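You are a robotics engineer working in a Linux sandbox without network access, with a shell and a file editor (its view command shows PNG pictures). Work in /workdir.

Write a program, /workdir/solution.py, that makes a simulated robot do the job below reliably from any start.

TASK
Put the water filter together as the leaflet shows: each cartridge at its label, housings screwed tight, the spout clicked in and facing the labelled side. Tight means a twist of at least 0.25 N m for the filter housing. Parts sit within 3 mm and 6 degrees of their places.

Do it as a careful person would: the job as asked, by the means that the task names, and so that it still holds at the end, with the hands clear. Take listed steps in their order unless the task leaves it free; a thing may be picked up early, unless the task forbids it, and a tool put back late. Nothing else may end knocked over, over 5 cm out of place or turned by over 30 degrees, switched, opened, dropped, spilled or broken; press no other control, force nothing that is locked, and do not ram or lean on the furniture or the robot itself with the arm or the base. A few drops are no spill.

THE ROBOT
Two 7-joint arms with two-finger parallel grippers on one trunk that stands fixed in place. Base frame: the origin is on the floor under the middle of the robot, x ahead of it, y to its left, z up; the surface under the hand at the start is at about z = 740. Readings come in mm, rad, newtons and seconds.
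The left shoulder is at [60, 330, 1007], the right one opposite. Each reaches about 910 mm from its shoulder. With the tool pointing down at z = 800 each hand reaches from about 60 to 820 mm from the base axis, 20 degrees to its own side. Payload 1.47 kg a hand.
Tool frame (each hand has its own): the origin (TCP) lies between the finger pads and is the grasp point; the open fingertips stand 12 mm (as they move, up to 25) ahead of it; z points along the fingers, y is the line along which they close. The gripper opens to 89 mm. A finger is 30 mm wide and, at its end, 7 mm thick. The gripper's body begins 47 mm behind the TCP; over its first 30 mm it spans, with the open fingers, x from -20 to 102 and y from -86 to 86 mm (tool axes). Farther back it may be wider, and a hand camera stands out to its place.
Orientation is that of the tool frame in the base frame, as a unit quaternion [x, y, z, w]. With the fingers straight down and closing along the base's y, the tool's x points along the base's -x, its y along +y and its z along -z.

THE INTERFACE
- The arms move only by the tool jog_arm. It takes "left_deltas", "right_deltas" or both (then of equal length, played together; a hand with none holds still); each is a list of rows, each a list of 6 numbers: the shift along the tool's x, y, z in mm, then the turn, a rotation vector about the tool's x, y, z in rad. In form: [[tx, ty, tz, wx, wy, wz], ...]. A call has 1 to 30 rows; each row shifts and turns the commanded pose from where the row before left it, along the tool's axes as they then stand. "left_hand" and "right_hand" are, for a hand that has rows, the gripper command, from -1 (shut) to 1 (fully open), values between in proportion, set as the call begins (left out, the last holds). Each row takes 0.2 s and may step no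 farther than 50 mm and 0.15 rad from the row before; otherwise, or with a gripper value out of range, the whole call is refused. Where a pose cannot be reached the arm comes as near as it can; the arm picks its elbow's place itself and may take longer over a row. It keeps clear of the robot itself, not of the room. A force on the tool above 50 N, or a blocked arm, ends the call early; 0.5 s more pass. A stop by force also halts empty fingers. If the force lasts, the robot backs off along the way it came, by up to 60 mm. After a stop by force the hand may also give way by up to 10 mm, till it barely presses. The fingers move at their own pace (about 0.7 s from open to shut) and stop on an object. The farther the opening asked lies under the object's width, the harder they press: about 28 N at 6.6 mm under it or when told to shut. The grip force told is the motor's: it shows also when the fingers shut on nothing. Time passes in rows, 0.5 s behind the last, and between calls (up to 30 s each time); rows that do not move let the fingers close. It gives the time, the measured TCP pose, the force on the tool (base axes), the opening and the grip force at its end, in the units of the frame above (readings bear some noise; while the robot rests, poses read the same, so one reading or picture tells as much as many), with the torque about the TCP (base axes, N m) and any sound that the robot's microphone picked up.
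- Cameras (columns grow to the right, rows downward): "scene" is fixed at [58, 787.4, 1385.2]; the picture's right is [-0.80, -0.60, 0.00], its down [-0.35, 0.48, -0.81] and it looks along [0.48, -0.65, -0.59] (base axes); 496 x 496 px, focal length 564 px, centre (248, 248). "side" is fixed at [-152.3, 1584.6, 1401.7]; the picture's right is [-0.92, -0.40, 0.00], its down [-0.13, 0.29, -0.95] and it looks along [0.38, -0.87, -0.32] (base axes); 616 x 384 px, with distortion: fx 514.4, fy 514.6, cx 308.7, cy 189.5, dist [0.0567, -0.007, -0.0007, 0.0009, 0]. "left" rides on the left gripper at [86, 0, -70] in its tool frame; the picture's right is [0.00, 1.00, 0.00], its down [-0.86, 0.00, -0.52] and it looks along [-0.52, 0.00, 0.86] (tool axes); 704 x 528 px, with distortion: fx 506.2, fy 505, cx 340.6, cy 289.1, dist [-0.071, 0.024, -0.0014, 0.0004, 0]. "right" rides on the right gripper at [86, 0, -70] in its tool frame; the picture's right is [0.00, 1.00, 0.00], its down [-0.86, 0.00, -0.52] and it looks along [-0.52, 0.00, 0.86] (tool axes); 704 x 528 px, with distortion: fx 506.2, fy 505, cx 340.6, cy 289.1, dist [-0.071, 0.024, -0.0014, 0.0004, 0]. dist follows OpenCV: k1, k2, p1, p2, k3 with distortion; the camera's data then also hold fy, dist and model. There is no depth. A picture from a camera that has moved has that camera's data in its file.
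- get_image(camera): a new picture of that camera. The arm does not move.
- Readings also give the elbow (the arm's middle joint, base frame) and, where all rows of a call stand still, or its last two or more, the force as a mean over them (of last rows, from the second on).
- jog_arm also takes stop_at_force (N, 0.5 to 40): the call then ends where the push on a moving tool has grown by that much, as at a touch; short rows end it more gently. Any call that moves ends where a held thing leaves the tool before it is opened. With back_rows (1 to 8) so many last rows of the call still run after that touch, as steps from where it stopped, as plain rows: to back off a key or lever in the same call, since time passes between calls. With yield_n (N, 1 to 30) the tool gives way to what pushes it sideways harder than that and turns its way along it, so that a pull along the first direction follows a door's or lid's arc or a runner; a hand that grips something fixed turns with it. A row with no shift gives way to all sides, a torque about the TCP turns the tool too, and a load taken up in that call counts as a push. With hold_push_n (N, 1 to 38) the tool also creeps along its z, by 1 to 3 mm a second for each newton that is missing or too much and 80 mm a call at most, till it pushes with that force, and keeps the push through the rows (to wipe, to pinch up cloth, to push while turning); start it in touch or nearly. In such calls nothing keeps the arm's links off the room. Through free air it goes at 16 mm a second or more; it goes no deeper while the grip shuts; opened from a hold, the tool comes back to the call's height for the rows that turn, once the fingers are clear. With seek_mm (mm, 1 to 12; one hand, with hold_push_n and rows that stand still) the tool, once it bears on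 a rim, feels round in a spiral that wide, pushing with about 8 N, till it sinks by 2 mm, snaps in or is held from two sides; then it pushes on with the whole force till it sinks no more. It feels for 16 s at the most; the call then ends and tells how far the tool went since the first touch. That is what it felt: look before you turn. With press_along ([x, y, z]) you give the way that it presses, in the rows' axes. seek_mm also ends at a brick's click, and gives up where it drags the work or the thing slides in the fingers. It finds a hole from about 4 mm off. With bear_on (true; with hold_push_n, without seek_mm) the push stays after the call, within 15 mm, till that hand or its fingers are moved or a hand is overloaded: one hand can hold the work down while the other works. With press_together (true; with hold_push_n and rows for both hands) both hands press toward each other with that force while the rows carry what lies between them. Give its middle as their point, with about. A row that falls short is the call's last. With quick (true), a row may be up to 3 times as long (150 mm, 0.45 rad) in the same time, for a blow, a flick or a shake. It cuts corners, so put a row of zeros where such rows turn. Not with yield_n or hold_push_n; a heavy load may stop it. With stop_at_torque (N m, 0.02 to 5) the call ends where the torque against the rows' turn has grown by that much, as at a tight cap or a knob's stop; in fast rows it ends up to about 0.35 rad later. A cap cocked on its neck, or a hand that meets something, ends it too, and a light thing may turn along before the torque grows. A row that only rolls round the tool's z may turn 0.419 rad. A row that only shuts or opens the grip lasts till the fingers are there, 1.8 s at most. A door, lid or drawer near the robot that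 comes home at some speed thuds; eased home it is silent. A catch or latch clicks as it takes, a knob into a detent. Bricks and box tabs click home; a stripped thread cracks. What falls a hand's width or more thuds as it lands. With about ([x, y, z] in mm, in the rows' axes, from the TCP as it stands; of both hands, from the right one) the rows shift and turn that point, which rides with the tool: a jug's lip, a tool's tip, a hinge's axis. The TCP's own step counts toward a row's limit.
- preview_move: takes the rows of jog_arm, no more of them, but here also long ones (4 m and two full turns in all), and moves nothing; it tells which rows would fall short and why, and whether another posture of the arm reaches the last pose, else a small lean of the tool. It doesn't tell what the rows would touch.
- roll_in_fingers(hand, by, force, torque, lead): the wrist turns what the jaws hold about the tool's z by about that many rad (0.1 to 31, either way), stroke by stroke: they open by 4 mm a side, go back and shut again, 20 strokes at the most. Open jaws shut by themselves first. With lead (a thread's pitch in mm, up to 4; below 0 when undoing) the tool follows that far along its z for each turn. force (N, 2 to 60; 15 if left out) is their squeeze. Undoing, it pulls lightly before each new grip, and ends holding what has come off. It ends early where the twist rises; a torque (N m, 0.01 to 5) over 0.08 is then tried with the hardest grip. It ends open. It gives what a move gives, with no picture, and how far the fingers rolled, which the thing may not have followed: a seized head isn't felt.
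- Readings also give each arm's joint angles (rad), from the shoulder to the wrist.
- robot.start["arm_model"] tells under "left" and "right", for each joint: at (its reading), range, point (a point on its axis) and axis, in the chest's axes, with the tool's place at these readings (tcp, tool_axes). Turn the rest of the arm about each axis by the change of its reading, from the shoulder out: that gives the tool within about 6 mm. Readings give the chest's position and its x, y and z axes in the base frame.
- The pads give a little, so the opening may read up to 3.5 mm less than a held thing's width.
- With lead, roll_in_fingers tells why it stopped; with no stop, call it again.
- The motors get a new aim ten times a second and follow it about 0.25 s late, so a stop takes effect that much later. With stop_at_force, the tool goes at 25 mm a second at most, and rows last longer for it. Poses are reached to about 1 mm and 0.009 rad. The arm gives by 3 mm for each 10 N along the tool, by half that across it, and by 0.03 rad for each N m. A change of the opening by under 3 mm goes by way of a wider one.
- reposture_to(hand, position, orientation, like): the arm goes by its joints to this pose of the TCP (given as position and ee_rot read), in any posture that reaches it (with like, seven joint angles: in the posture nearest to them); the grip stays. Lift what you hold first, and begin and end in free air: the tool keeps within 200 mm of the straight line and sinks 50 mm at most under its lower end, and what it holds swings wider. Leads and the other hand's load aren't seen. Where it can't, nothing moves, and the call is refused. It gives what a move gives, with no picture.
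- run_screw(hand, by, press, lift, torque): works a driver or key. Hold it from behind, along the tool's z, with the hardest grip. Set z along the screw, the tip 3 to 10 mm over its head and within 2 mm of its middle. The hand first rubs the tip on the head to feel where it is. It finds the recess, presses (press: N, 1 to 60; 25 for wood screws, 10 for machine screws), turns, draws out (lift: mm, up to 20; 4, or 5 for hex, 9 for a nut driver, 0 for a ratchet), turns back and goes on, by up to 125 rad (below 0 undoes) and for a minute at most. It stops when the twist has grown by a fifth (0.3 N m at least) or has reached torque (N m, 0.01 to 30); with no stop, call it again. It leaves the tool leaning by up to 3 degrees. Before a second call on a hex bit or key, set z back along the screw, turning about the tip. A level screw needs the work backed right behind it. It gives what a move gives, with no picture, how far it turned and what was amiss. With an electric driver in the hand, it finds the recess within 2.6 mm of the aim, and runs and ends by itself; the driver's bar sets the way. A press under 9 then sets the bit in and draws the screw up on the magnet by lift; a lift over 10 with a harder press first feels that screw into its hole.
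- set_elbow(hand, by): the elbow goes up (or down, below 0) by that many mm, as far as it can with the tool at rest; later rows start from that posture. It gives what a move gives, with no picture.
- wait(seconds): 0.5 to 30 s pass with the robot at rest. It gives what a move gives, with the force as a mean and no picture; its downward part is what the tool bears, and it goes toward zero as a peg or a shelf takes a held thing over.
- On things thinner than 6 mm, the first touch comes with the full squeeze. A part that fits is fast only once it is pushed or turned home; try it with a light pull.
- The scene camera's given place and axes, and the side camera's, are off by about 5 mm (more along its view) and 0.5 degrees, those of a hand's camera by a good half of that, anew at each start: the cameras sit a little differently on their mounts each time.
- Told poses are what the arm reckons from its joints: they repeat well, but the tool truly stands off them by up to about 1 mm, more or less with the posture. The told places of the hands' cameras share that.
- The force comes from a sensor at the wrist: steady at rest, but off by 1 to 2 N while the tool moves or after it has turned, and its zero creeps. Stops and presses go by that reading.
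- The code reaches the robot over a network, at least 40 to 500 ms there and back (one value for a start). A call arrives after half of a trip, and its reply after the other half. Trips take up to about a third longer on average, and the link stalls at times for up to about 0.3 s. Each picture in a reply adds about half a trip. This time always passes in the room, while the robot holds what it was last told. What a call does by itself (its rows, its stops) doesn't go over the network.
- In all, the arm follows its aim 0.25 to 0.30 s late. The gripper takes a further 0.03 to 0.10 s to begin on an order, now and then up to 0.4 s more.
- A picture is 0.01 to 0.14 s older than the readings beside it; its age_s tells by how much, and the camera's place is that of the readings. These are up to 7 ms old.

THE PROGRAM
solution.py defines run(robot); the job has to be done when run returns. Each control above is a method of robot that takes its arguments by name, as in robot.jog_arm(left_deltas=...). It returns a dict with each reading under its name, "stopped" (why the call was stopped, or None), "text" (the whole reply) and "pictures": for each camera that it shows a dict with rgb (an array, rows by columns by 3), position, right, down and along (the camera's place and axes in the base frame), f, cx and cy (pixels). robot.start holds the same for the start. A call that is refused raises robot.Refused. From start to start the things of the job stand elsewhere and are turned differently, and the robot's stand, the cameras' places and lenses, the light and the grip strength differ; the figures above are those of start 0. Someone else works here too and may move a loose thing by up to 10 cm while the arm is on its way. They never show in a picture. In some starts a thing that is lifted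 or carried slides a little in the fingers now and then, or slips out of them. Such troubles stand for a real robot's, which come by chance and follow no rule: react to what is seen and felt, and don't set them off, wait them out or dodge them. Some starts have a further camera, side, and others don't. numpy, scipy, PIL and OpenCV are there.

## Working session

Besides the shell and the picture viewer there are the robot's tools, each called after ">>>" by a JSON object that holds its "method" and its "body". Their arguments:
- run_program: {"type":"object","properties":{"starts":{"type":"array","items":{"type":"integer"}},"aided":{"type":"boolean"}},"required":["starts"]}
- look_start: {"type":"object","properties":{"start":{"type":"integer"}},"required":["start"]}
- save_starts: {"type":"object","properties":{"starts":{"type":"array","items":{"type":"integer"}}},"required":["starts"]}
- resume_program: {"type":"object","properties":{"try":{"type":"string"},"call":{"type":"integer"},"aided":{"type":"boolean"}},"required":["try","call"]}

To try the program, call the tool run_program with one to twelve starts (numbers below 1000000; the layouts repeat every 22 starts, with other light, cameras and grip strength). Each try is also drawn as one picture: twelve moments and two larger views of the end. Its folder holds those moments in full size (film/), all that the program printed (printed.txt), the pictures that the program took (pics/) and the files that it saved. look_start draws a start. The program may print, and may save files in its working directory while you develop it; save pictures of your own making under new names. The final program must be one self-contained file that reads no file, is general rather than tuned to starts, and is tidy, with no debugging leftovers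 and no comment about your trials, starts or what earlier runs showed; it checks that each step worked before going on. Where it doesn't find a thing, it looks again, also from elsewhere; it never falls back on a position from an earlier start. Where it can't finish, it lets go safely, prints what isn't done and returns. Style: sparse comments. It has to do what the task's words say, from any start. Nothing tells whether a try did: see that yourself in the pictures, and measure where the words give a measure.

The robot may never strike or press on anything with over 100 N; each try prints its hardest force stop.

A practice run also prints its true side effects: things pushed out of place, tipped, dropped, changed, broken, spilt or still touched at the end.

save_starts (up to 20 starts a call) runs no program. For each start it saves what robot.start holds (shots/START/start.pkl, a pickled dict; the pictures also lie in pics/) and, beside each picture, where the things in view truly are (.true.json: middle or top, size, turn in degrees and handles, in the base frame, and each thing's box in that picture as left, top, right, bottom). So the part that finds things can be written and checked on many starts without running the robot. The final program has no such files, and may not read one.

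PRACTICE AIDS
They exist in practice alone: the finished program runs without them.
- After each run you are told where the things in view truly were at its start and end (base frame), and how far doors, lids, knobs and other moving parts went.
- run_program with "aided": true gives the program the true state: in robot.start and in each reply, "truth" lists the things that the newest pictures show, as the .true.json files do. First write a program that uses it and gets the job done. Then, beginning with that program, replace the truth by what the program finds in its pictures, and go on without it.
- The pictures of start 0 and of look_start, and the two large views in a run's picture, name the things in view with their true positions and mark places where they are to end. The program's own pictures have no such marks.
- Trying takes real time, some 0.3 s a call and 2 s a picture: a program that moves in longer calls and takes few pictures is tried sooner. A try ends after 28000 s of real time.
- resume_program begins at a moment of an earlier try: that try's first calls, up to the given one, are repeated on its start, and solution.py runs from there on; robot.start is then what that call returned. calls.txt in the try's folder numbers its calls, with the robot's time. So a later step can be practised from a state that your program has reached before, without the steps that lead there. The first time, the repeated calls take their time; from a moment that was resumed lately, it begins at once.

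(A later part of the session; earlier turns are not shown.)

```bash
cd /workdir && cat src/f_scene.py src/g_plan.py
```

```text
# ---------------------------------------------------------------- the scene

TABLE, TABLE_FRONT, TABLE_HALF_WIDTH = 740, 200, 595


class Scene:
    """What lies where, as last seen."""

    def __init__(self):
        self.base = self.board = self.spout = None
        self.loose = []

    @property
    def wall(self):
        """The y of the wall at the table's right end."""
        return self.board.foot[1] - TABLE_HALF_WIDTH if self.board else -np.inf

    def floor(self, points):
        if self.board is None:
            return np.full(len(points), TABLE + BOARD.slab[2])
        on_board = (abs(apply(inv(self.board.pose), points)[:, :2]) < BOARD.slab[:2]).all(1)
        return TABLE + BOARD.slab[2] * on_board

    def backdrop(self, points):
        """The height of the leaflet, which leans back behind the board, or else of the floor."""
        if self.board is None:
            return self.floor(points)
        along, behind, _ = apply(inv(self.board.pose), points).T
        return self.floor(points) + (abs(along) < 225) * (1.4 * (behind - 158)).clip(0, 280)

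    def on_table(self, thing):
        skin = thing.skin
        return ((skin[:, 2] - self.backdrop(skin)).min() > -12 and skin[:, 1].min() > self.wall - 10
                and thing.middle[0] > TABLE_FRONT)

    def ceiling(self, points, margin, part=None):
        """The height of what stands under each point, save part; loose things are taken as wider by margin."""
        height, low, high = self.backdrop(points), points.min(0), points.max(0)
        for thing in self.others(part):
            skin, reach = thing.skin, 30 if thing is self.base else margin
            skin = skin[((skin > low - reach) & (skin < high + reach))[:, :2].all(1)]
            if len(skin):
                height = np.maximum(height, ((cdist(points[:, :2], skin[:, :2]) < reach) * skin[:, 2]).max(1))
        return height

    def crowding(self, arm, pose, opening, part=None):
        """0 for a hand in free air, more the closer it comes to things, and infinite if it might touch them."""
        wrist, elbow = arm.posture(pose)[:2]
        joints = np.linspace(wrist, elbow, 5)[:3, None] + 60 * np.vstack([ring(8), -Z])
        body = np.vstack([apply(pose, body_points(opening)), *joints])
        hand = np.vstack([body, apply(pose, jaw_points(opening))])
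        to_base = self.base.distance(hand)
        gaps = [10 * (hand[:, 2] - self.backdrop(hand)).min(), hand[:, 1].min() - self.wall - 15,
                to_base[:len(body)].min() - 4, 3 * to_base.min() - 4]
        gaps += [4 * thing.distance(body).min() if thing is part else thing.distance(hand).min() - 5
                 for thing in self.loose if cdist(hand, [thing.middle]).min() < thing.kind.middle + 100]
        return np.exp(np.divide(gaps, -10)).sum() * 3 if min(gaps) > 0 else np.inf

    def free_spots(self, part):
        """Level places with room around them, the best for this part first."""
        spots = apply(self.board.pose, lattice(np.arange(-400, 401, 40), np.arange(-310, 30, 40), [0]))
        spots[:, 2] = self.floor(spots)
        level = np.all([self.floor(spots + 42 * way) == spots[:, 2] for way in ring(8)], 0)
        room = np.min([thing.distance(spots + 15 * Z) for thing in self.loose + [self.base] if thing is not part], 0)
        merit = room.clip(0, 120) - 0.15 * norm(spots - part.middle, axis=1)
        return [spots[i] for i in np.argsort(-merit) if level[i] and room[i] > 55]

    def has_room(self, part, pose):
        """Whether the part would rest level and clear of all else at that pose."""
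        moved = replace(part, pose=pose)
        return (self.on_table(moved) and np.ptp(self.floor(moved.skin)) == 0
                and all(other.distance(moved.skin).min() > 20 for other in self.others(part)))

    def parts(self, kind):
        return [thing for thing in self.loose if thing.kind is kind]

    def others(self, thing):
        return [other for other in self.loose + [self.base, self.spout] if other and other is not thing]

    def find(self, kind, views, count):
        """Up to count things of this kind that are not known yet."""
        if kind is BASES:
            area = (380, -350), (760, 450)
        else:
            area = (TABLE_FRONT + 15, self.wall + 15), self.board.foot + (155, TABLE_HALF_WIDTH - 10, 0)
        known = self.others(self.base if kind is BASES else None)
        rated, found, sure = [], [], []
        for way in kind.rests:
            tried = []
            rests = [way] if Thing(kind.shape, way, kind).spins else [turn(yaw * DEG * Z) @ way for yaw in kind.yaws]
            for score, pose in scan(kind, rests, views, *area, self.floor, known + sure) if len(sure) < count else ():
                part = Thing(kind.shape, pose, kind)
                if len(tried) > count + 5 or score < 0.12:
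                    break
                if all(norm(part.middle - middle) > 22 for middle in tried):
                    tried.append(part.middle)
                    part.pose, share = fit(kind.shape, pose, views, part.play(5, 1), part.middle, known)
                    if share > kind.proof and self.on_table(part) and part.tinted(views, known):
                        rated.append((score * share, share, part))
            found, sure = [], []
            for _, share, part in sorted(rated, key=lambda entry: -entry[0]):
                if len(found) < count and not any(map(part.overlaps, known + found)):
                    found.append(part)
                    sure += [part] * bool(share > kind.sure)
        return found

    def find_base(self, views):
        for base in self.find(BASES, views, 1):
            self.base = self.base or base
            self.base.pose = base.pose
            if self.board is None:
                guess = at_height(base.pose @ shift(20 * Y), TABLE)
                self.board = Thing(BOARD, fit(BOARD, guess, views, freedom((10, 10, 0), (0, 0, 1)), base.foot)[0])
            return True
        return False

    def read_labels(self, views):
        """The cartridge that belongs on each boss: its label has its colour."""
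        colours = []
        for x in BOSSES:
            label = apply(self.base.pose, lattice(np.arange(x - 28, x + 29, 4), [-48], np.arange(8, 25, 2)))
            facing = [view for view in views if apply(inv(self.base.pose), view.eye)[1] < -150]
            spots = [view.index(view.project(label)) for view in facing]
            seen = [view.colour[at][(view.open > view.cover(self.loose))[at]] for view, at in zip(facing, spots)]
            if sum(map(len, seen)) < 40:
                return None
            colours.append(np.median(np.vstack(seen), 0))
        red, blue, light = np.transpose(colours)
        orange = np.argmax(red - blue)
        black = min((i for i in range(3) if i != orange), key=lambda i: light[i])
        return [MINERAL if i == orange else CARBON if i == black else SEDIMENT for i in range(3)]

    def refit(self, thing, views, plays, focus=None, also=(), proof=None):
        """Updates where a thing is, within the narrowest play that fits about as well as any.

        Tells whether it was seen, or gives None if it is out of sight.
        """
        others = self.others(thing) + list(also)
        if max(view.exposure(thing, others) for view in views) < (0.2 if focus is None else 0.1):
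            return None
        fits = [fit(thing.shape, thing.pose, views, play, thing.middle if focus is None else focus, others, focus)
                for play in plays]
        pose, share = fits[np.argmax([share - 0.06 * i for i, (_, share) in enumerate(fits)])]
        seen = bool(share > (proof or thing.kind.proof) and replace(thing, pose=pose).tinted(views, others))
        if seen:
            thing.pose = pose
        return seen


# ---------------------------------------------------------------- planning

HIGH, LIFT, NEAR = 1090, 50, 220
LEANS = np.array([0, 4, -4, 8, -8, 12, -12, 16, -16]) * DEG
SIDE_LEANS = np.arange(-22, 51, 6) * DEG


@dataclass
class Plan:
    cost: float
    arm: Arm
    part: Thing
    hold: Hold
    held: np.ndarray  # the part's pose in the tool frame
    take: np.ndarray  # the tool's poses where it grips and where it lets go
    give: np.ndarray = None
    aside: bool = False  # whether it ends on a free spot rather than at a seat

    @property
    def load(self):
        return apply(self.held, self.part.shape.skin)

    def suits(self, rest):
        """Whether the hand stays steep enough, and off the floor, when it lets the part rest in that way."""
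        tool = rest @ inv(self.held)
        return tool[2, 2] < -0.42 and apply(tool, hand_points(self.hold.opening))[:, 2].min() > 0


def ranked(plans):
    return sorted((plan for plan in plans if plan.cost < np.inf), key=lambda plan: plan.cost)


def spun(pose, about):
    return [turn(yaw * DEG * Z, about) @ pose for yaw in range(0, 360, 15)]


class Planner:
    def __init__(self, scene, arms):
        self.scene, self.arms = scene, arms

    def parking(self, arm):
        return tool_pose((340, max(450 * arm.side, self.scene.wall + 190), HIGH), 55 * DEG * arm.side, -14 * DEG)

    def lifted(self, pose, opening, load=(), part=None, margin=35):
        """The pose, raised until the hand and its load pass over everything but part."""
        points = apply(pose, np.vstack([hand_points(opening), np.reshape(load, (-1, 3))]))
        return shift(max(0, (self.scene.ceiling(points, margin, part) + 32 - points[:, 2]).max()) * Z) @ pose

    def route(self, arm, start, goal, *hand):
        """Waypoints that lead up from start, across, and end over goal."""
        start, goal = self.lifted(start, *hand), self.lifted(goal, *hand)
        across = arm.sweep(start, goal)[:-1]
        heights = [self.lifted(pose, *hand, margin=120)[2, 3] for pose in across]
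        heights = [min(max(heights[:i + 1]), max(heights[i:])) for i in range(len(across))]
        across = [arm.within_reach(at_height(pose, height)) for pose, height in zip(across, heights)]
        return [arm.within_reach(self.lifted(pose, *hand)) for pose in (start, *across, goal)]

    def make_way(self, arm):
        """Parks the other arm."""
        for other in self.arms:
            if other is not arm and norm(other.pose - self.parking(other)) > 10:
                other.cruise(*self.route(other, other.aim, self.parking(other), OPEN))

    def effort(self, arm, pose):
        other = self.parking(self.arms[arm is self.arms[0]])[:2, 3]
        apart = min(norm(apply(pose, back * Z)[:2] - other) for back in (0, -250))
        return arm.strain(pose) if apart > 250 else np.inf

    def rated(self, arm, poses, opening, part=None, load=(), count=3):
        """The few easiest of these tool poses, each after its cost."""
        costs = np.array([self.effort(arm, pose) + 2 * (1 + pose[2, 2]) ** 2 for pose in poses])
        for i in np.flatnonzero(costs < np.inf):
            costs[i] += self.scene.crowding(arm, poses[i], opening, part)
        rated = []
        for i in np.argsort(costs):
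            if costs[i] < np.inf and len(rated) < count:
                cost = costs[i] + self.effort(arm, self.lifted(shift(LIFT * Z) @ poses[i], opening, load, part=part))
                rated += [(cost, poses[i])] if cost < np.inf else []
        return sorted(rated, key=lambda entry: entry[0])

    def workable(self, plan):
        self.make_way(plan.arm)
        there = self.route(plan.arm, plan.arm.aim, plan.take, plan.hold.opening)
        onward = self.route(plan.arm, shift(LIFT * Z) @ plan.take, plan.give, plan.hold.opening, plan.load, plan.part)
        return plan.arm.can_follow([*there, plan.take, *onward, plan.give])

    def grasps(self, part):
        """Ways to take a part, the cheapest first."""
        kind, plans = part.kind, []
        if part.upright:
            styles = product([part], kind.holds, [0] if part.spins else (0, np.pi), LEANS)
        else:
            ways = [part, part.flipped()] if part.shape is CARTRIDGE else [part]
            styles = [(way, hold, facing, lean if facing else -lean)
                      for way, hold, facing, lean in product(ways, kind.side_holds, (0, np.pi), SIDE_LEANS)]
        for (way, hold, facing, lean), arm in product(styles, self.arms):
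            point = apply(way.pose, hold.point)
            take = tool_pose(point, way.yaw + facing, lean) @ shift((hold.bite - fingertip(hold.width)) * Z)
            sunk = self.scene.floor([point])[0] + 0.5 - apply(take, jaw_points(hold.width))[:, 2].min()
            take = shift(max(0, sunk) * Z) @ take
            held, takes = inv(take) @ way.pose, spun(take, point) if part.spins else [take]
            if kind is SEALS and part.spins and sunk < 0:  # the fingers must miss the rails that it lies on
                takes = [take for take in takes if abs(take[:3, 1] @ self.scene.board.pose[:3, 0]) > 0.82]
            extra = 5 * abs(lean) + facing + 2 * kind.holds.index(hold) if part.upright else 0
            plans += [Plan(cost + extra, arm, part, hold, held, take)
                      for cost, take in self.rated(arm, takes, hold.opening, part, apply(held, part.shape.skin))[:1]]
        return ranked(plans)

    def deliveries(self, grasps, goal):
        """Plans that bring a part to goal with these grasps, the cheapest first."""
        plans = []
        for plan in grasps:
            part = plan.part
            if plans and part.upright and plans[0].cost <= plan.cost:
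                break
            give = shift(part.kind.drop * Z) @ goal @ inv(plan.held)
            gives = spun(give, goal[:3, 3]) if replace(part, pose=goal).spins else [give]
            plans = ranked(plans + [replace(plan, cost=plan.cost + cost, give=give)
                                    for cost, give in self.rated(plan.arm, gives, plan.hold.opening, part, plan.load)])
        return plans

    def resting_places(self, part, rest, seat, away_from=()):
        """Spot by spot, the poses at which the part may be left resting in that way."""
        if part.kind is SPOUTS and rest is SPOUTS.rests[0]:
            yield [seat @ turn(yaw * DEG * Z) for yaw in range(0, 181, 15)]
            return
        arms = [arm for arm in self.arms if seat is None or norm((seat[:3, 3] - arm.shoulder)[:2]) < 660]
        for spot in self.scene.free_spots(part):
            if (all(norm((spot - point)[:2]) > NEAR for point in away_from)
                    and any(300 < norm((spot - arm.shoulder)[:2]) < 630 for arm in arms)):
                poses = spun(shift(spot) @ rest, spot)[::24 if replace(part, pose=rest).spins else 2]
                yield [pose for pose in poses if self.scene.has_room(part, pose)]

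    def prospect(self, part, pose, seat):
        """The cost of the next move toward its seat, were the part to rest at pose."""
        was, part.pose = part.pose, pose
        plans = [plan for plan in self.grasps(part) if part.upright or any(map(plan.suits, part.rests[:-1]))]
        if seat is not None and (part.upright or part.kind is SPOUTS):
            goals = [seat] if part.upright else next(self.resting_places(part, part.rests[0], seat))[::3]
            plans = ranked(plan for goal in goals for plan in self.deliveries(plans, goal))
        part.pose = was
        return plans[0].cost if plans else np.inf

    def relocation(self, part, seat=None, away_from=()):
        """A plan to leave a part where it can go on from: more nearly upright, or else turned."""
        for rest in part.rests:
            grasps, offers = [plan for plan in self.grasps(part) if plan.suits(rest)], []
            for goals in self.resting_places(part, rest, seat, away_from) if grasps else ():
                for goal in goals:
                    plans = self.deliveries(grasps, goal)
                    onward = self.prospect(part, goal, seat) if plans else np.inf
                    if onward < np.inf:
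                        offers.append([replace(plan, cost=plan.cost + onward, aside=True) for plan in plans[:8]])
                if len(offers) >= 3 * len(goals) > 0:
                    break
            for plan in ranked(sum(offers, []))[:30]:
                if part.upright or self.workable(plan):
                    return plan
        return None

    def advance(self, parts, seat):
        """A plan that brings one of these parts to its seat, or else stands it up or hands it over."""
        direct = ranked(plan for part in parts if part.upright for plan in self.deliveries(self.grasps(part), seat))
        detours = (self.relocation(part, seat) for part in sorted(parts, key=lambda part: part.upright)
                   if part.kind.side_holds)
        return direct[0] if direct else next(filter(None, detours), None)

    def clearing(self, parts, seat):
        """A plan that sets aside a neighbour which keeps these parts from their seat."""
        scene, everything = self.scene, self.scene.loose
        points = [seat[:3, 3]] + [part.middle for part in parts]
        gaps = {thing: min(norm((thing.middle - point)[:2]) for point in points)
                for thing in everything if thing.kind not in (SEALS, SPOUTS) and thing not in parts}
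        neighbours = sorted((thing for thing in gaps if gaps[thing] < NEAR), key=gaps.get)
        for i, thing in enumerate(neighbours):
            scene.loose = [other for other in everything if other not in neighbours[:i + 1]]
            helps = self.advance(parts, seat)
            scene.loose = everything
            plan = helps and self.relocation(thing, away_from=points)
            if plan:
                return plan
        return None

    def viewpoint(self, point, bearing):
        """An arm and a pose from which its camera sees a point, from as near to that bearing as can be."""
        for off, distance, lean, arm in product((0, 25, -25, 50, -50, 90, -90), (230, 300, 370), (10, 0, -12), self.arms):
            pose = tool_pose(point, bearing + np.pi + off * DEG, lean * DEG) @ shift(-apply(MOUNT, distance * Z))
            if self.effort(arm, pose) + self.scene.crowding(arm, pose, OPEN) < 4 and self.lifted(pose, OPEN)[2, 3] < pose[2, 3] + 1:
                return arm, pose
        raise Setback("no arm gets a view of that place")
```

```bash
cd /workdir && cat src/h_job.py; cat z_debug.py
```

```text
# ---------------------------------------------------------------- the job

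VIEWPOINTS = (((400, 70, 10), (600, 40, 20), (620, 270, 90), (560, 400, 40), (400, 250, 90)),
              ((470, 0, 60), (560, 120, 170), (600, 420, 130), (420, 420, 30), (340, 150, 30)),
              ((360, 30, 20), (620, 170, 30), (560, 330, 180), (450, 380, 250), (450, 100, 200)))
PITCH, THREAD_DEPTH, TIGHT = 3, 9, 0.4
NUDGES = np.vstack([0 * X, 0 * X, 1.6 * ring(4), 3 * ring(6)])


@dataclass
class Step:
    kind: Kind
    x: float
    height: float = None  # of its part's foot, once that is seen in place
    left_there: bool = False

    def __str__(self):
        return self.kind.name + (f" at place {BOSSES.index(self.x) + 1}" if self.x in BOSSES else "")


class Job:
    def __init__(self, robot):
        self.robot, self.scene = robot, Scene()
        self.arms = [Arm(robot, name, self.scene) for name in HANDS]
        self.planner = Planner(self.scene, self.arms)
        self.further_viewpoints = cycle(VIEWPOINTS[1:])
        self.steps = [Step(kind, x) for kinds in ([SEALS] * 3, (SEDIMENT, CARBON, MINERAL), [BUNGS] * 3, [HOUSINGS] * 3)
                      for kind, x in zip(kinds, BOSSES)] + [Step(SPOUTS, SOCKET)]
        self.todo = list(self.steps)
        self.labels = self.carrying = None

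    def seat(self, step):
        return self.scene.base.pose @ shift((step.x, 0, step.kind.seat)) @ turn(-np.pi / 2 * Z)

    def record(self, step, height):
        """Notes at what height the part of this step is on the base, if it is there."""
        step.height, shape, spout = height, BASE, self.steps[-1]
        for placed in self.steps:
            if placed.height is not None and placed is not spout:
                shape = shape.joined(placed.kind.shape, placed.x, placed.height)
        self.scene.base.shape = shape
        self.scene.spout = None if spout.height is None else Thing(SPOUT, self.seat(spout), SPOUTS)

    # ---- getting about

    def travel(self, arm, goal, opening):
        """Brings the hand over goal; an empty one opens on the way."""
        self.planner.make_way(arm)
        start, load = (shift(LIFT * Z) @ arm.aim, self.carrying.load) if self.carrying else (arm.aim, ())
        route = self.planner.route(arm, start, goal, opening, load)
        arm.move(route[0], step=15)
        self.check_grip()
        arm.cruise(*route[1:], opening=None if self.carrying else opening, then=[goal])
        self.check_grip()

    def descend(self, arm, goal):
        arm.move(at_height(goal, max(arm.aim[2, 3], goal[2, 3])), step=15)
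        if arm.feel(goal) and arm.feel(goal):
            raise Setback(f"something is in the way of the {arm.name} hand")

    def rise(self, arm):
        arm.move(*[arm.within_reach(at_height(arm.aim, z)) for z in np.linspace(arm.aim[2, 3], HIGH, 9)[1:]], step=20)

    # ---- looking

    def look_for_base(self):
        left = self.arms[0]
        views = [arm.look() for arm in self.arms]
        left.unwind()
        for x, y, yaw in (400, 200, 15), (480, 260, 25), (360, 330, 30), (440, 140, 10):
            if self.scene.find_base(views):
                return self.arms[1].unwind()
            left.cruise(tool_pose((x, y, HIGH), yaw * DEG, -5 * DEG))
            views = [left.look()]
        raise Setback("the filter base is not to be seen")

    def look_around(self, viewpoints):
        views = []
        for arm, other in self.arms, self.arms[::-1]:
            other.cruise(self.planner.parking(other))
            fresh = []
            for x, aside, yaw in viewpoints:
                at = np.array([x, max(self.scene.board.foot[1] + aside * arm.side, self.scene.wall + 220), HIGH])
                poses = [arm.within_reach(tool_pose(at, (yaw + more) * DEG * arm.side, -12 * DEG))
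                         for more in range(0, 120, 10)]
                arm.cruise(next(pose for pose in poses if abs(arm.posture(pose).roll) < 2.55), opening=OPEN)
                fresh.append(arm.look())
            views += arm.calibrate(fresh)
        return views

    def survey(self):
        """Finds the base and the parts that are still needed, from further places while some are missing."""
        scene, views = self.scene, []
        if scene.base is None:
            self.look_for_base()
        for spout in scene.parts(SPOUTS):
            spout.examined = False
        for viewpoints in VIEWPOINTS[0], next(self.further_viewpoints):
            views += self.look_around(viewpoints)
            scene.base.pose = at_height(scene.base.pose, *scene.floor([scene.base.foot]))
            if not scene.refit(scene.base, views, scene.base.plays(5, 1)) and not scene.find_base(views):
                continue
            scene.loose = [thing for thing in scene.loose if scene.refit(thing, views, thing.plays(3, 1)) is not False]
            missing = 0
            for kind in BUNGS, HOUSINGS, MINERAL, CARBON, SEALS, SEDIMENT, SPOUTS:
                count = sum(step.kind is kind and step.height is None for step in self.todo) - len(scene.parts(kind))
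                found = scene.find(kind, views, count)
                scene.loose += found
                missing += count - len(found)
            self.labels = self.labels or scene.read_labels(views)
            if self.labels and not missing:
                break
        if not self.labels:
            raise Setback("the labels are not to be seen")
        for step, kind in zip(self.steps[3:6], self.labels):
            step.kind = kind

    def view_of(self, point, bearing):
        arm, pose = self.planner.viewpoint(point, bearing)
        self.travel(arm, pose, OPEN)
        return arm.look()

    def in_place(self, step, arm=None, screwed=False):
        """Tells by sight whether the part of this step is in place; a seal that hangs askew is loose again."""
        scene, kind = self.scene, step.kind
        depth = THREAD_DEPTH * (kind is HOUSINGS)
        highest = -depth / 2 if screwed else 3.5 + depth / 2
        scene.loose = [thing for thing in scene.loose if norm(thing.foot - self.seat(step)[:3, 3]) > 25]
        for bearing in ([None] if arm else []) + [np.pi, 0]:
            self.record(step, kind.seat)
            view = arm.look() if bearing is None else self.view_of(apply(self.seat(step), kind.middle * Z), bearing)
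            self.record(step, None)
            self.sight_base(step, view, Thing(kind.shape, self.seat(step)))
            seat = self.seat(step)
            part = Thing(kind.shape, shift(-depth / 2 * Z) @ seat, kind)
            seen = scene.refit(part, [view], [freedom((1, 1, 2 + depth / 3))], proof=0.85 if kind is SEALS else None)
            *aside, above = part.foot - seat[:3, 3]
            if seen and norm(aside) < 3.5 and -4 - depth < above < highest:
                self.record(step, kind.seat - depth * (above < -depth / 2))
                return True
            for way in ring(8) if kind is SEALS else ():
                part.pose = seat @ shift(10 * Z) @ turn(16 * DEG * way)
                if scene.refit(part, [view], [freedom((2, 2, 2), (6, 6, 0))], proof=0.85) and not part.spins:
                    scene.loose.append(part)
                    return False
        return False

    def sight_base(self, step, view, part):
        base = self.scene.base
        if self.scene.refit(base, [view], base.plays(2.5, 1), self.seat(step)[:3, 3], [part]) is False:
            raise Setback("the base is no longer where it was seen")

    def sight_part(self, part, view):
        """Updates where a loose part and its neighbours are, and tells whether the part is in sight."""
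        scene = self.scene
        seen = scene.refit(part, [view], part.plays(3, 1))
        near = [thing for thing in scene.loose if 0 < norm(thing.middle - part.middle) < NEAR
                and view.exposure(thing, scene.others(thing)) > 0.7]
        gone = [thing for thing in near if not scene.refit(thing, [view], thing.plays(3, 1), proof=0.3)]
        gone += [part] if seen is False else []
        scene.loose = [thing for thing in scene.loose if thing not in gone]
        if gone:
            raise Setback(f"a {gone[-1].kind.name} is no longer where it was seen")
        return seen

    def sight_load(self, view):
        """Updates how the carried part sits in the fingers, where it may have slid down or swung."""
        plan = self.carrying
        part, kind, closing = replace(plan.part, pose=view.tool @ plan.held), plan.part.kind, view.tool[:3, 1]
        shape, swing = (SpoutBody(), 2) if plan.hold in SPOUTS.holds else (part.shape, 6)
        level = turn((heading(closing) - np.pi / 2) * Z)
        pads = apply(view.tool, (fingertip(plan.hold.width) - plan.hold.bite / 2) * Z)
        fits = [(*fit(shape, part.pose, [view], freedom((1, 0.5, 1.5), kind.sway, level), part.middle), 0)]
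        for drop, pitch in product(np.arange(0, plan.hold.bite + 15, 8), range(-3, 4)):
            slid = turn(pitch * swing * DEG * closing, pads) @ shift(-drop * Z) @ part.pose
            pose, share = fit(shape, slid, [view], freedom((2, 0.5, 4), (kind.sway[0], swing / 2, 0), level), pads)
            doubt = (0.7 + 20 / kind.middle) * norm(pose[:3, 2] - part.axis) + 0.006 * norm(pose[:3, 3] - part.foot)
            fits.append((pose, share, min(0.04 + doubt, 0.2)))
        pose, share, _ = max(fits, key=lambda entry: entry[1] - entry[2])
        if share > kind.proof:
            part.pose, plan.held = pose, inv(view.tool) @ pose
        return part

    def examine(self, part):
        """Looks at a part from several sides; of a lying bung or housing that also tells which end is its top."""
        views = [self.view_of(part.middle, part.yaw + bearing * DEG) for bearing in (90, 180, 270)]
        self.scene.refit(part, views, part.plays(3, 3))
        if part.kind is not SPOUTS:
            shape, others = BUNG if part.kind is BUNGS else HOUSING_CLOSE_UP, self.scene.others(part)
            part.pose = max(part, part.flipped(), key=lambda way: sum(
                fit(shape, way.pose, [view], way.play(3, 1), way.middle, others)[1] for view in views)).pose
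        if not self.scene.refit(part, views, part.plays(3, 1)):
            self.scene.loose.remove(part)
            raise Setback(f"a {part.kind.name} is no longer where it was seen")
        part.examined = True

    # ---- handling

    def check_grip(self):
        plan = self.carrying
        if plan and plan.arm.opening < plan.hold.asked + 1.5:
            self.carrying = None
            raise Setback(f"the {plan.part.kind.name} has slipped out of the fingers")

    def pick(self, plan):
        arm, part, opening = plan.arm, plan.part, plan.hold.opening
        part.pose = plan.take @ plan.held
        hover = shift((part.skin[:, 2].max() + 15 - apply(plan.take, jaw_points(opening))[:, 2].min()) * Z)
        self.travel(arm, plan.take, opening)
        self.sight_part(part, arm.look())
        self.descend(arm, hover @ part.pose @ inv(plan.held))
        if not self.sight_part(part, arm.look()):
            raise Setback(f"the {part.kind.name} is hidden")
        take = part.pose @ inv(plan.held)
        arm.settle(hover @ take)
        arm.feel(take, 4, 4)
        if norm((arm.pose - take)[:3, 3]) > 4:
            raise Setback(f"the fingers met something by the {part.kind.name}")
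        arm.grip(plan.hold.asked)
        if abs(arm.opening - plan.hold.width) > 2.7:
            arm.grip(opening)
            raise Setback(f"the {part.kind.name} is not properly in the fingers")
        self.carrying = replace(plan, held=inv(arm.pose) @ part.pose)
        self.carrying.held[1, 3] = plan.held[1, 3]
        self.scene.loose.remove(part)

    def aligned(self, goal):
        """The tool pose, turned as little as may be, that has the carried part at goal."""
        arm, held = self.carrying.arm, self.carrying.held
        if self.carrying.hold in SPOUTS.holds:
            return goal @ inv(held)
        now = arm.aim @ held
        return shift(goal[:3, 3] - now[:3, 3]) @ turn(np.cross(now[:3, 2], goal[:3, 2]), now[:3, 3]) @ arm.aim

    def release(self):
        plan, self.carrying = self.carrying, None
        arm, part = plan.arm, plan.part
        part.pose = arm.pose @ plan.held
        arm.grip(plan.hold.opening - 4)
        clear = part.skin[:, 2].max() + 25 - apply(arm.aim, jaw_points(plan.hold.opening))[:, 2].min()
        arm.move(arm.within_reach(shift(clear * Z) @ arm.aim), step=12)

    def set_down(self, goal):
        plan = self.carrying
        self.travel(plan.arm, goal @ inv(plan.held), plan.hold.opening)
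        self.sight_load(plan.arm.look())
        self.descend(plan.arm, shift(25 * Z) @ self.aligned(goal))
        self.sight_load(plan.arm.look())
        plan.arm.move(at_height(self.aligned(goal), plan.arm.aim[2, 3]))
        plan.arm.feel(shift(-12 * Z) @ self.aligned(goal), 4, 2)
        self.release()
        self.scene.loose.append(plan.part)

    def relocate(self, plan):
        part = plan.part
        goal = shift(-part.kind.drop * Z) @ plan.give @ plan.held
        self.pick(plan)
        if part.kind is SPOUTS and replace(part, pose=goal).upright:
            self.insert(self.steps[-1])
            self.release()
            return self.scene.loose.append(Thing(SPOUT, shift(goal[:3, 3]) @ turn(part.yaw * Z), SPOUTS))
        self.set_down(goal)
        part.pose = shift((part.foot - goal[:3, 3]) * (1, 1, 0)) @ goal
        if not self.scene.refit(part, [plan.arm.look()], part.plays(3, 1)):
            self.sight_part(part, self.view_of(part.middle, 0))

    def insert(self, step):
        """Lowers the carried part onto its seat; a spout that is only being stood up stops short of the click."""
        plan, kind = self.carrying, step.kind
        arm = plan.arm

        def sight():
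            view = arm.look()
            self.sight_base(step, view, self.sight_load(view))

        def gap():
            return (arm.pose @ plan.held - self.seat(step))[2, 3]

        self.travel(arm, plan.give, plan.hold.opening)
        sight()
        self.descend(arm, shift(kind.entry * Z) @ self.aligned(self.seat(step)))
        for attempt, nudge in enumerate(NUDGES):
            sight()
            goal = shift(nudge) @ self.aligned(self.seat(step))
            arm.settle(at_height(goal, arm.aim[2, 3]), plan.held[:3, 3])
            if kind is SEALS:
                return arm.wriggle(gap() - kind.drop, self.seat(step)[:3, 3])
            arm.feel(at_height(arm.aim, goal[2, 3] + (5 if plan.aside else -12)), 4 if kind is SPOUTS else 6, 2.5)
            snapped = "snap" in arm.reading["text"]
            self.check_grip()
            if abs(gap()) > 3.5:
                sight()
            if (snapped or gap() < kind.slack) and (kind is not SPOUTS or plan.aside or self.click(8 + attempt)):
                return
            arm.move(shift(12 * Z) @ arm.aim, step=6)
        raise Setback(f"the {step} does not go in")

    def click(self, force):
        """Pushes the spout home, and tells whether it then withstands a light pull."""
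        arm = self.carrying.arm
        arm.feel(shift(-15 * Z) @ arm.aim, force, 1.5)
        pushed = arm.aim
        fast = arm.feel(shift(10 * Z) @ pushed, 6, 1)
        self.check_grip()
        arm.feel(pushed, 4, 1.5)
        return fast

    def bring(self, step):
        """Puts a part in, first standing it up, handing it over or clearing the way as needed."""
        for _ in range(8):
            seat = self.seat(step)
            parts = self.scene.parts(step.kind)
            parts = [part for part in parts if norm(part.foot - seat[:3, 3]) < 30] or parts
            plan = parts and (self.planner.advance(parts, seat) or self.planner.clearing(parts, seat))
            if not plan:
                break
            if plan.part.doubtful:
                self.examine(plan.part)
            elif plan.aside:
                self.relocate(plan)
            else:
                self.pick(plan)
                self.insert(step)
                return plan.arm
        raise Setback(f"no {step.kind.name} is in " + ("reach" if parts else "sight"))

    def tighten(self, step):
        cap = apply(self.seat(step), 144 * Z)
        options = [(cost + norm(arm.aim[:3, 3] - cap) / 200, pose, arm) for arm in self.arms
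                   for cost, pose in self.planner.rated(arm, spun(tool_pose(cap, 0), cap), 74)]
        if not options:
            raise Setback(f"no hand gets over the {step}")
        _, pose, arm = min(options, key=lambda option: option[0])
        self.travel(arm, pose, 74)
        self.sight_base(step, arm.look(), Thing(SEAL, self.seat(step)))
        self.descend(arm, shift(apply(self.seat(step), 144 * Z) - cap) @ pose)
        tight = arm.screw(31, TIGHT, PITCH) or arm.screw(15, TIGHT, PITCH)
        arm.grip(74)
        arm.move(shift(55 * Z) @ arm.aim, step=15)
        arm.unwind()
        if not tight:
            raise Setback(f"the {step} does not get tight")
        return arm

    def perform(self, step):
        kind = step.kind
        if step.height is None and not (step.left_there and self.in_place(step)):
            arm = self.bring(step)
            self.release()
            step.left_there = True
            if not self.in_place(step, arm):
                raise Setback(f"the {step} is not seen in place")
        if kind is HOUSINGS and not self.in_place(step, self.tighten(step), screwed=True):
            raise Setback(f"the {step} is not screwed down")

    def free_hands(self):
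        """Puts a carried part back where it was taken from, and lifts both hands."""
        if self.carrying:
            try:
                self.set_down(self.carrying.part.pose)
            except (Setback, self.robot.Refused):
                if self.carrying:
                    self.carrying.arm.feel(at_height(self.carrying.arm.aim, TABLE))
                    self.release()
        for arm in self.arms:
            arm.grip(min(OPEN, arm.opening + 12))
            self.rise(arm)

    def work(self):
        failures, surveyed = 0, False
        while self.todo and failures < 7:
            try:
                if not surveyed:
                    if failures:
                        self.free_hands()
                    self.survey()
                    surveyed = True
                self.perform(self.todo[0])
                self.todo.pop(0)
                failures = 0
            except (Setback, self.robot.Refused) as trouble:
                print(f"{self.todo[0]}: {trouble}")
                failures, surveyed = failures + 1, False


def run(robot):
    job = Job(robot)
    job.work()
    try:
        job.free_hands()
    except (Setback, robot.Refused) as trouble:
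        print(trouble)
    print("Not done: " + ", ".join(map(str, job.todo)) if job.todo else "The filter is assembled.")


# ---------------------------------------------------------------- DEBUG WRAPPER
import pickle as _pk, time as _tm, sys as _sys, traceback as _tb
np.set_printoptions(precision=1, suppress=True, linewidth=220)
_S = dict(n=0, t=0.0, truth=None, recs=[], log=None, depth=0, wall=999)


def _L(*a):
    print(f"[{_S['n']} {_S['t']:.0f}s]" + ' ' * _S['depth'], *a, file=_S['log'], flush=True)


def _ang(T):
    yaw = heading(T[:3, 1]) - np.pi / 2
    L = inv(turn(yaw * Z)) @ T
    return f'{T[:3, 3]} {round(yaw / DEG) % 360}/{round(np.arctan2(L[0, 2], -L[2, 2]) / DEG)}'


class _Robot:
    def __init__(s, r):
        s.r, s.start, s.Refused = r, r.start, r.Refused

    def __getattr__(s, name):
        def call(**k):
            _S['n'] += 1
            try:
                out = getattr(s.r, name)(**k)
            except s.Refused as e:
                _L('REFUSED', name, e)
                raise
            _S['t'] = out.get('t', _S['t'])
            if name == 'get_image':
                p = out['pictures'][k['camera']]
                p['n'], p['cam'], p['truth'] = _S['n'], k['camera'], out.get('truth')
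            elif name == 'preview_move':
                if 'short' in out['text']: _L('preview', out['text'][:200])
            else:
                h = k.get('hand') or ('left' if 'left_deltas' in k else 'right')
                heard = [l for l in out['text'].split('\n') if 'heard' in l]
                room = out['right_elbow'][1] - _S['job'].scene.wall
                _S['wall'] = min(_S['wall'], room)
                if out['stopped'] or heard or name != 'jog_arm' or h + '_hand' in k and len(k[h + '_deltas']) == 1 or room < 62:
                    _L('.', name, h[0], out[h + '_position'], 'op', out[h + '_opening'], 'F', out[h + '_contact_force'], 'M', np.array(out[h + '_moment']) * 100,
                       (out['stopped'] or '')[:60], *heard, f'room {room:.0f}' if room < 75 else '',
                       [l for l in out['text'].split('\n') if 'rolled' in l] if name == 'roll_in_fingers' else '')
            return out
        return call


def _trace(cls, name, show=lambda *a, **k: ''):
    f = getattr(cls, name)

    def g(self, *a, **k):
        _L(name, show(self, *a, **k))
        _S['depth'] += 1
        t0 = _tm.process_time()
        try:
            return f(self, *a, **k)
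        except Setback as e:
            if not getattr(e, 'told', 0):
                e.told = 1
                _L('SETBACK', e, [f'{x.name}:{x.lineno}' for x in _tb.extract_tb(e.__traceback__) if x.name != 'g'])
            raise
        finally:
            _S['depth'] -= 1
            if _tm.process_time() - t0 > 20: _L('cpu', name, round(_tm.process_time() - t0))
    setattr(cls, name, g)


def _err(thing, pose, truth):
    kind = thing.kind
    if not truth or kind is None: return ''
    c = apply(pose, {SPOUTS: (36, 0, 100.5), BUNGS: (0, 0, 15), HOUSINGS: (0, 0, 72)}.get(kind, (0, 0, kind.middle)))
    T = [t for t in (truth['things'] if isinstance(truth, dict) else truth) if kind.name.split()[0] in t['name'] and (kind is not HOUSINGS or 'seal' not in t['name'])]
    if not T: return 'no truth'
    t = min(T, key=lambda t: norm(c - t['centre']))
    return f"err {c - t['centre']} tilt {t.get('tilt', 0)}" + (f" yaw {t['yaw']}" if kind in (SPOUTS, BASES) or t.get('tilt', 0) > 10 else '')


_fit, _refit = fit, Scene.refit


def fit(*a, **k):
    _S.setdefault('fits', []).append(_fit(*a, **k))
    if _sys._getframe(1).f_code.co_name == '<genexpr>': _L('end share', round(_S['fits'][-1][1], 2))
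    return _S['fits'][-1]


def _vrec(v):
    return dict(pic={k: x for k, x in v.picture.items() if k != 'rgb'}, pose=v.pose, tool=v.tool, opening=v.opening, white=v.white)


def _srec(s):
    return (s.drums, s.sleeves, s.rims, s.tubes, s.slab)


_vinit = View.__init__


def _view(self, picture, pose, tool, opening=None, white=None):
    _vinit(self, picture, pose, tool, opening, white)
    self.opening = opening


View.__init__ = _view


def refit(self, thing, views, play, focus=None, also=(), **k):
    _S['fits'], before = [], thing.pose
    seen = _refit(self, thing, views, play, focus, also, **k)
    who = [f.name for f in _tb.extract_stack(limit=5)[:-1] if f.name not in ('g', 'track')][-1]
    if k.get('proof') == 0.3: who = 'near'
    if not _S['fits']:
        _L(f"fit#{len(_S['recs'])}", who, thing.kind.name[:4], 'out of sight')
        pose, share = before, 0
    else:
        pose, share = _S['fits'][np.argmax([s - 0.06 * i for i, (_, s) in enumerate(_S['fits'])])]
        at = apply(inv(before), focus) if focus is not None else np.zeros(3)
        _L(f"fit#{len(_S['recs'])}", who, thing.kind.name[:4], 'ok' if seen else 'NO', '/'.join(f'{100 * s:.0f}' for _, s in _S['fits']), 'mv', apply(pose, at) - apply(before, at),
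           f'tilt {np.degrees(np.arccos(min(1, pose[2, 2]))):.1f}', f'yaw {Thing(None, pose).yaw / DEG:.1f}' if not Thing(None, pose, thing.kind).spins else '',
           _err(thing, pose, views[-1].picture['truth']))
    _S['recs'].append(dict(kind=thing.kind.name, shape=_srec(thing.shape), before=before, after=pose, share=share, play=play[0], plays=play, focus=focus, who=who, seen=seen,
                           others=[(_srec(o.shape), o.pose) for o in self.others(thing) + list(also)], views=[_vrec(v) for v in views]))
    return seen


Scene.refit = refit
_sight_load = Job.sight_load


def sight_load(self, view):
    _S['fits'], before = [], view.tool @ self.carrying.held
    part = _sight_load(self, view)
    sh = [s for _, s in _S['fits']]
    _L(f"fit#{len(_S['recs'])}", 'load', part.kind.name[:4], f'{100 * sh[0]:.0f}/{100 * max(sh[1:]):.0f}', 'mv', part.foot - before[:3, 3],
       f'tilt {np.degrees(np.arccos(min(1, part.pose[2, 2]))):.1f}', _err(part, part.pose, view.picture['truth']))
    _S['recs'].append(dict(kind=part.kind.name, shape=_srec(part.shape), before=before, after=part.pose, share=sh[0], play=None, focus=None, who='sight_load', seen=True,
                           others=[], views=[_vrec(view)]))
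    return part


Job.sight_load = sight_load
_find = Scene.find


def find(self, kind, views, count):
    t0 = _tm.process_time()
    found = _find(self, kind, views, count)
    truth = [t for v in views for t in (v.picture['truth'] or [])]
    if count:
        _L('find', kind.name, f'{len(found)}/{count}', f'{_tm.process_time() - t0:.0f}s', *[f"{t.middle}{'' if t.upright else '~'} {_err(t, t.pose, truth)};" for t in found])
    if kind is BUNGS: _S['recs'].append(dict(survey=[_vrec(v) for v in views], base=self.base.pose, shape=_srec(self.base.shape), board=self.board.pose))
    return found


Scene.find = find
for _n in 'survey', 'free_hands', 'release', 'set_down', 'look_for_base':
    _trace(Job, _n)
for _n in 'perform', 'insert', 'tighten', 'in_place':
    _trace(Job, _n, lambda s, step, *a, **k: step)
_trace(Job, 'examine', lambda s, p: p.kind.name)
_trace(Planner, 'clearing', lambda *a, **k: '')
_trace(Job, 'pick', lambda s, p: f'{p.part.kind.name} {p.arm.name} cost {p.cost:.1f} take {_ang(p.take)} give {_ang(p.give) if p.give is not None else None}')
_jinit = Job.__init__


def _job(self, robot):
    _S['job'] = self
    _jinit(self, robot)


Job.__init__ = _job
_run = run


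def run(robot):
    _S['log'] = open('log.txt', 'w')
    try:
        _run(_Robot(robot))
    finally:
        _pk.dump(_S['recs'], open('recs.pkl', 'wb'))
        print('t', round(_S['t']), 'cpu', round(_tm.process_time()), 'calls', _S['n'], 'wall', round(_S['wall']))
```

```bash
cd /workdir && ./mk && sed -i 's/failures < 7/failures < 4/' solution.py && grep -n "failures <" solution.py; df -h /workdir | tail -1; du -sh runs; free -m
```

```text
1621:        while self.todo and failures < 4:
/dev/vda        252G  3.3G   78G   5% /
1.6G	runs
               total        used        free      shared  buff/cache   available
Mem:            3984         348        3445          13         415        3636
Swap:              0           0           0
```

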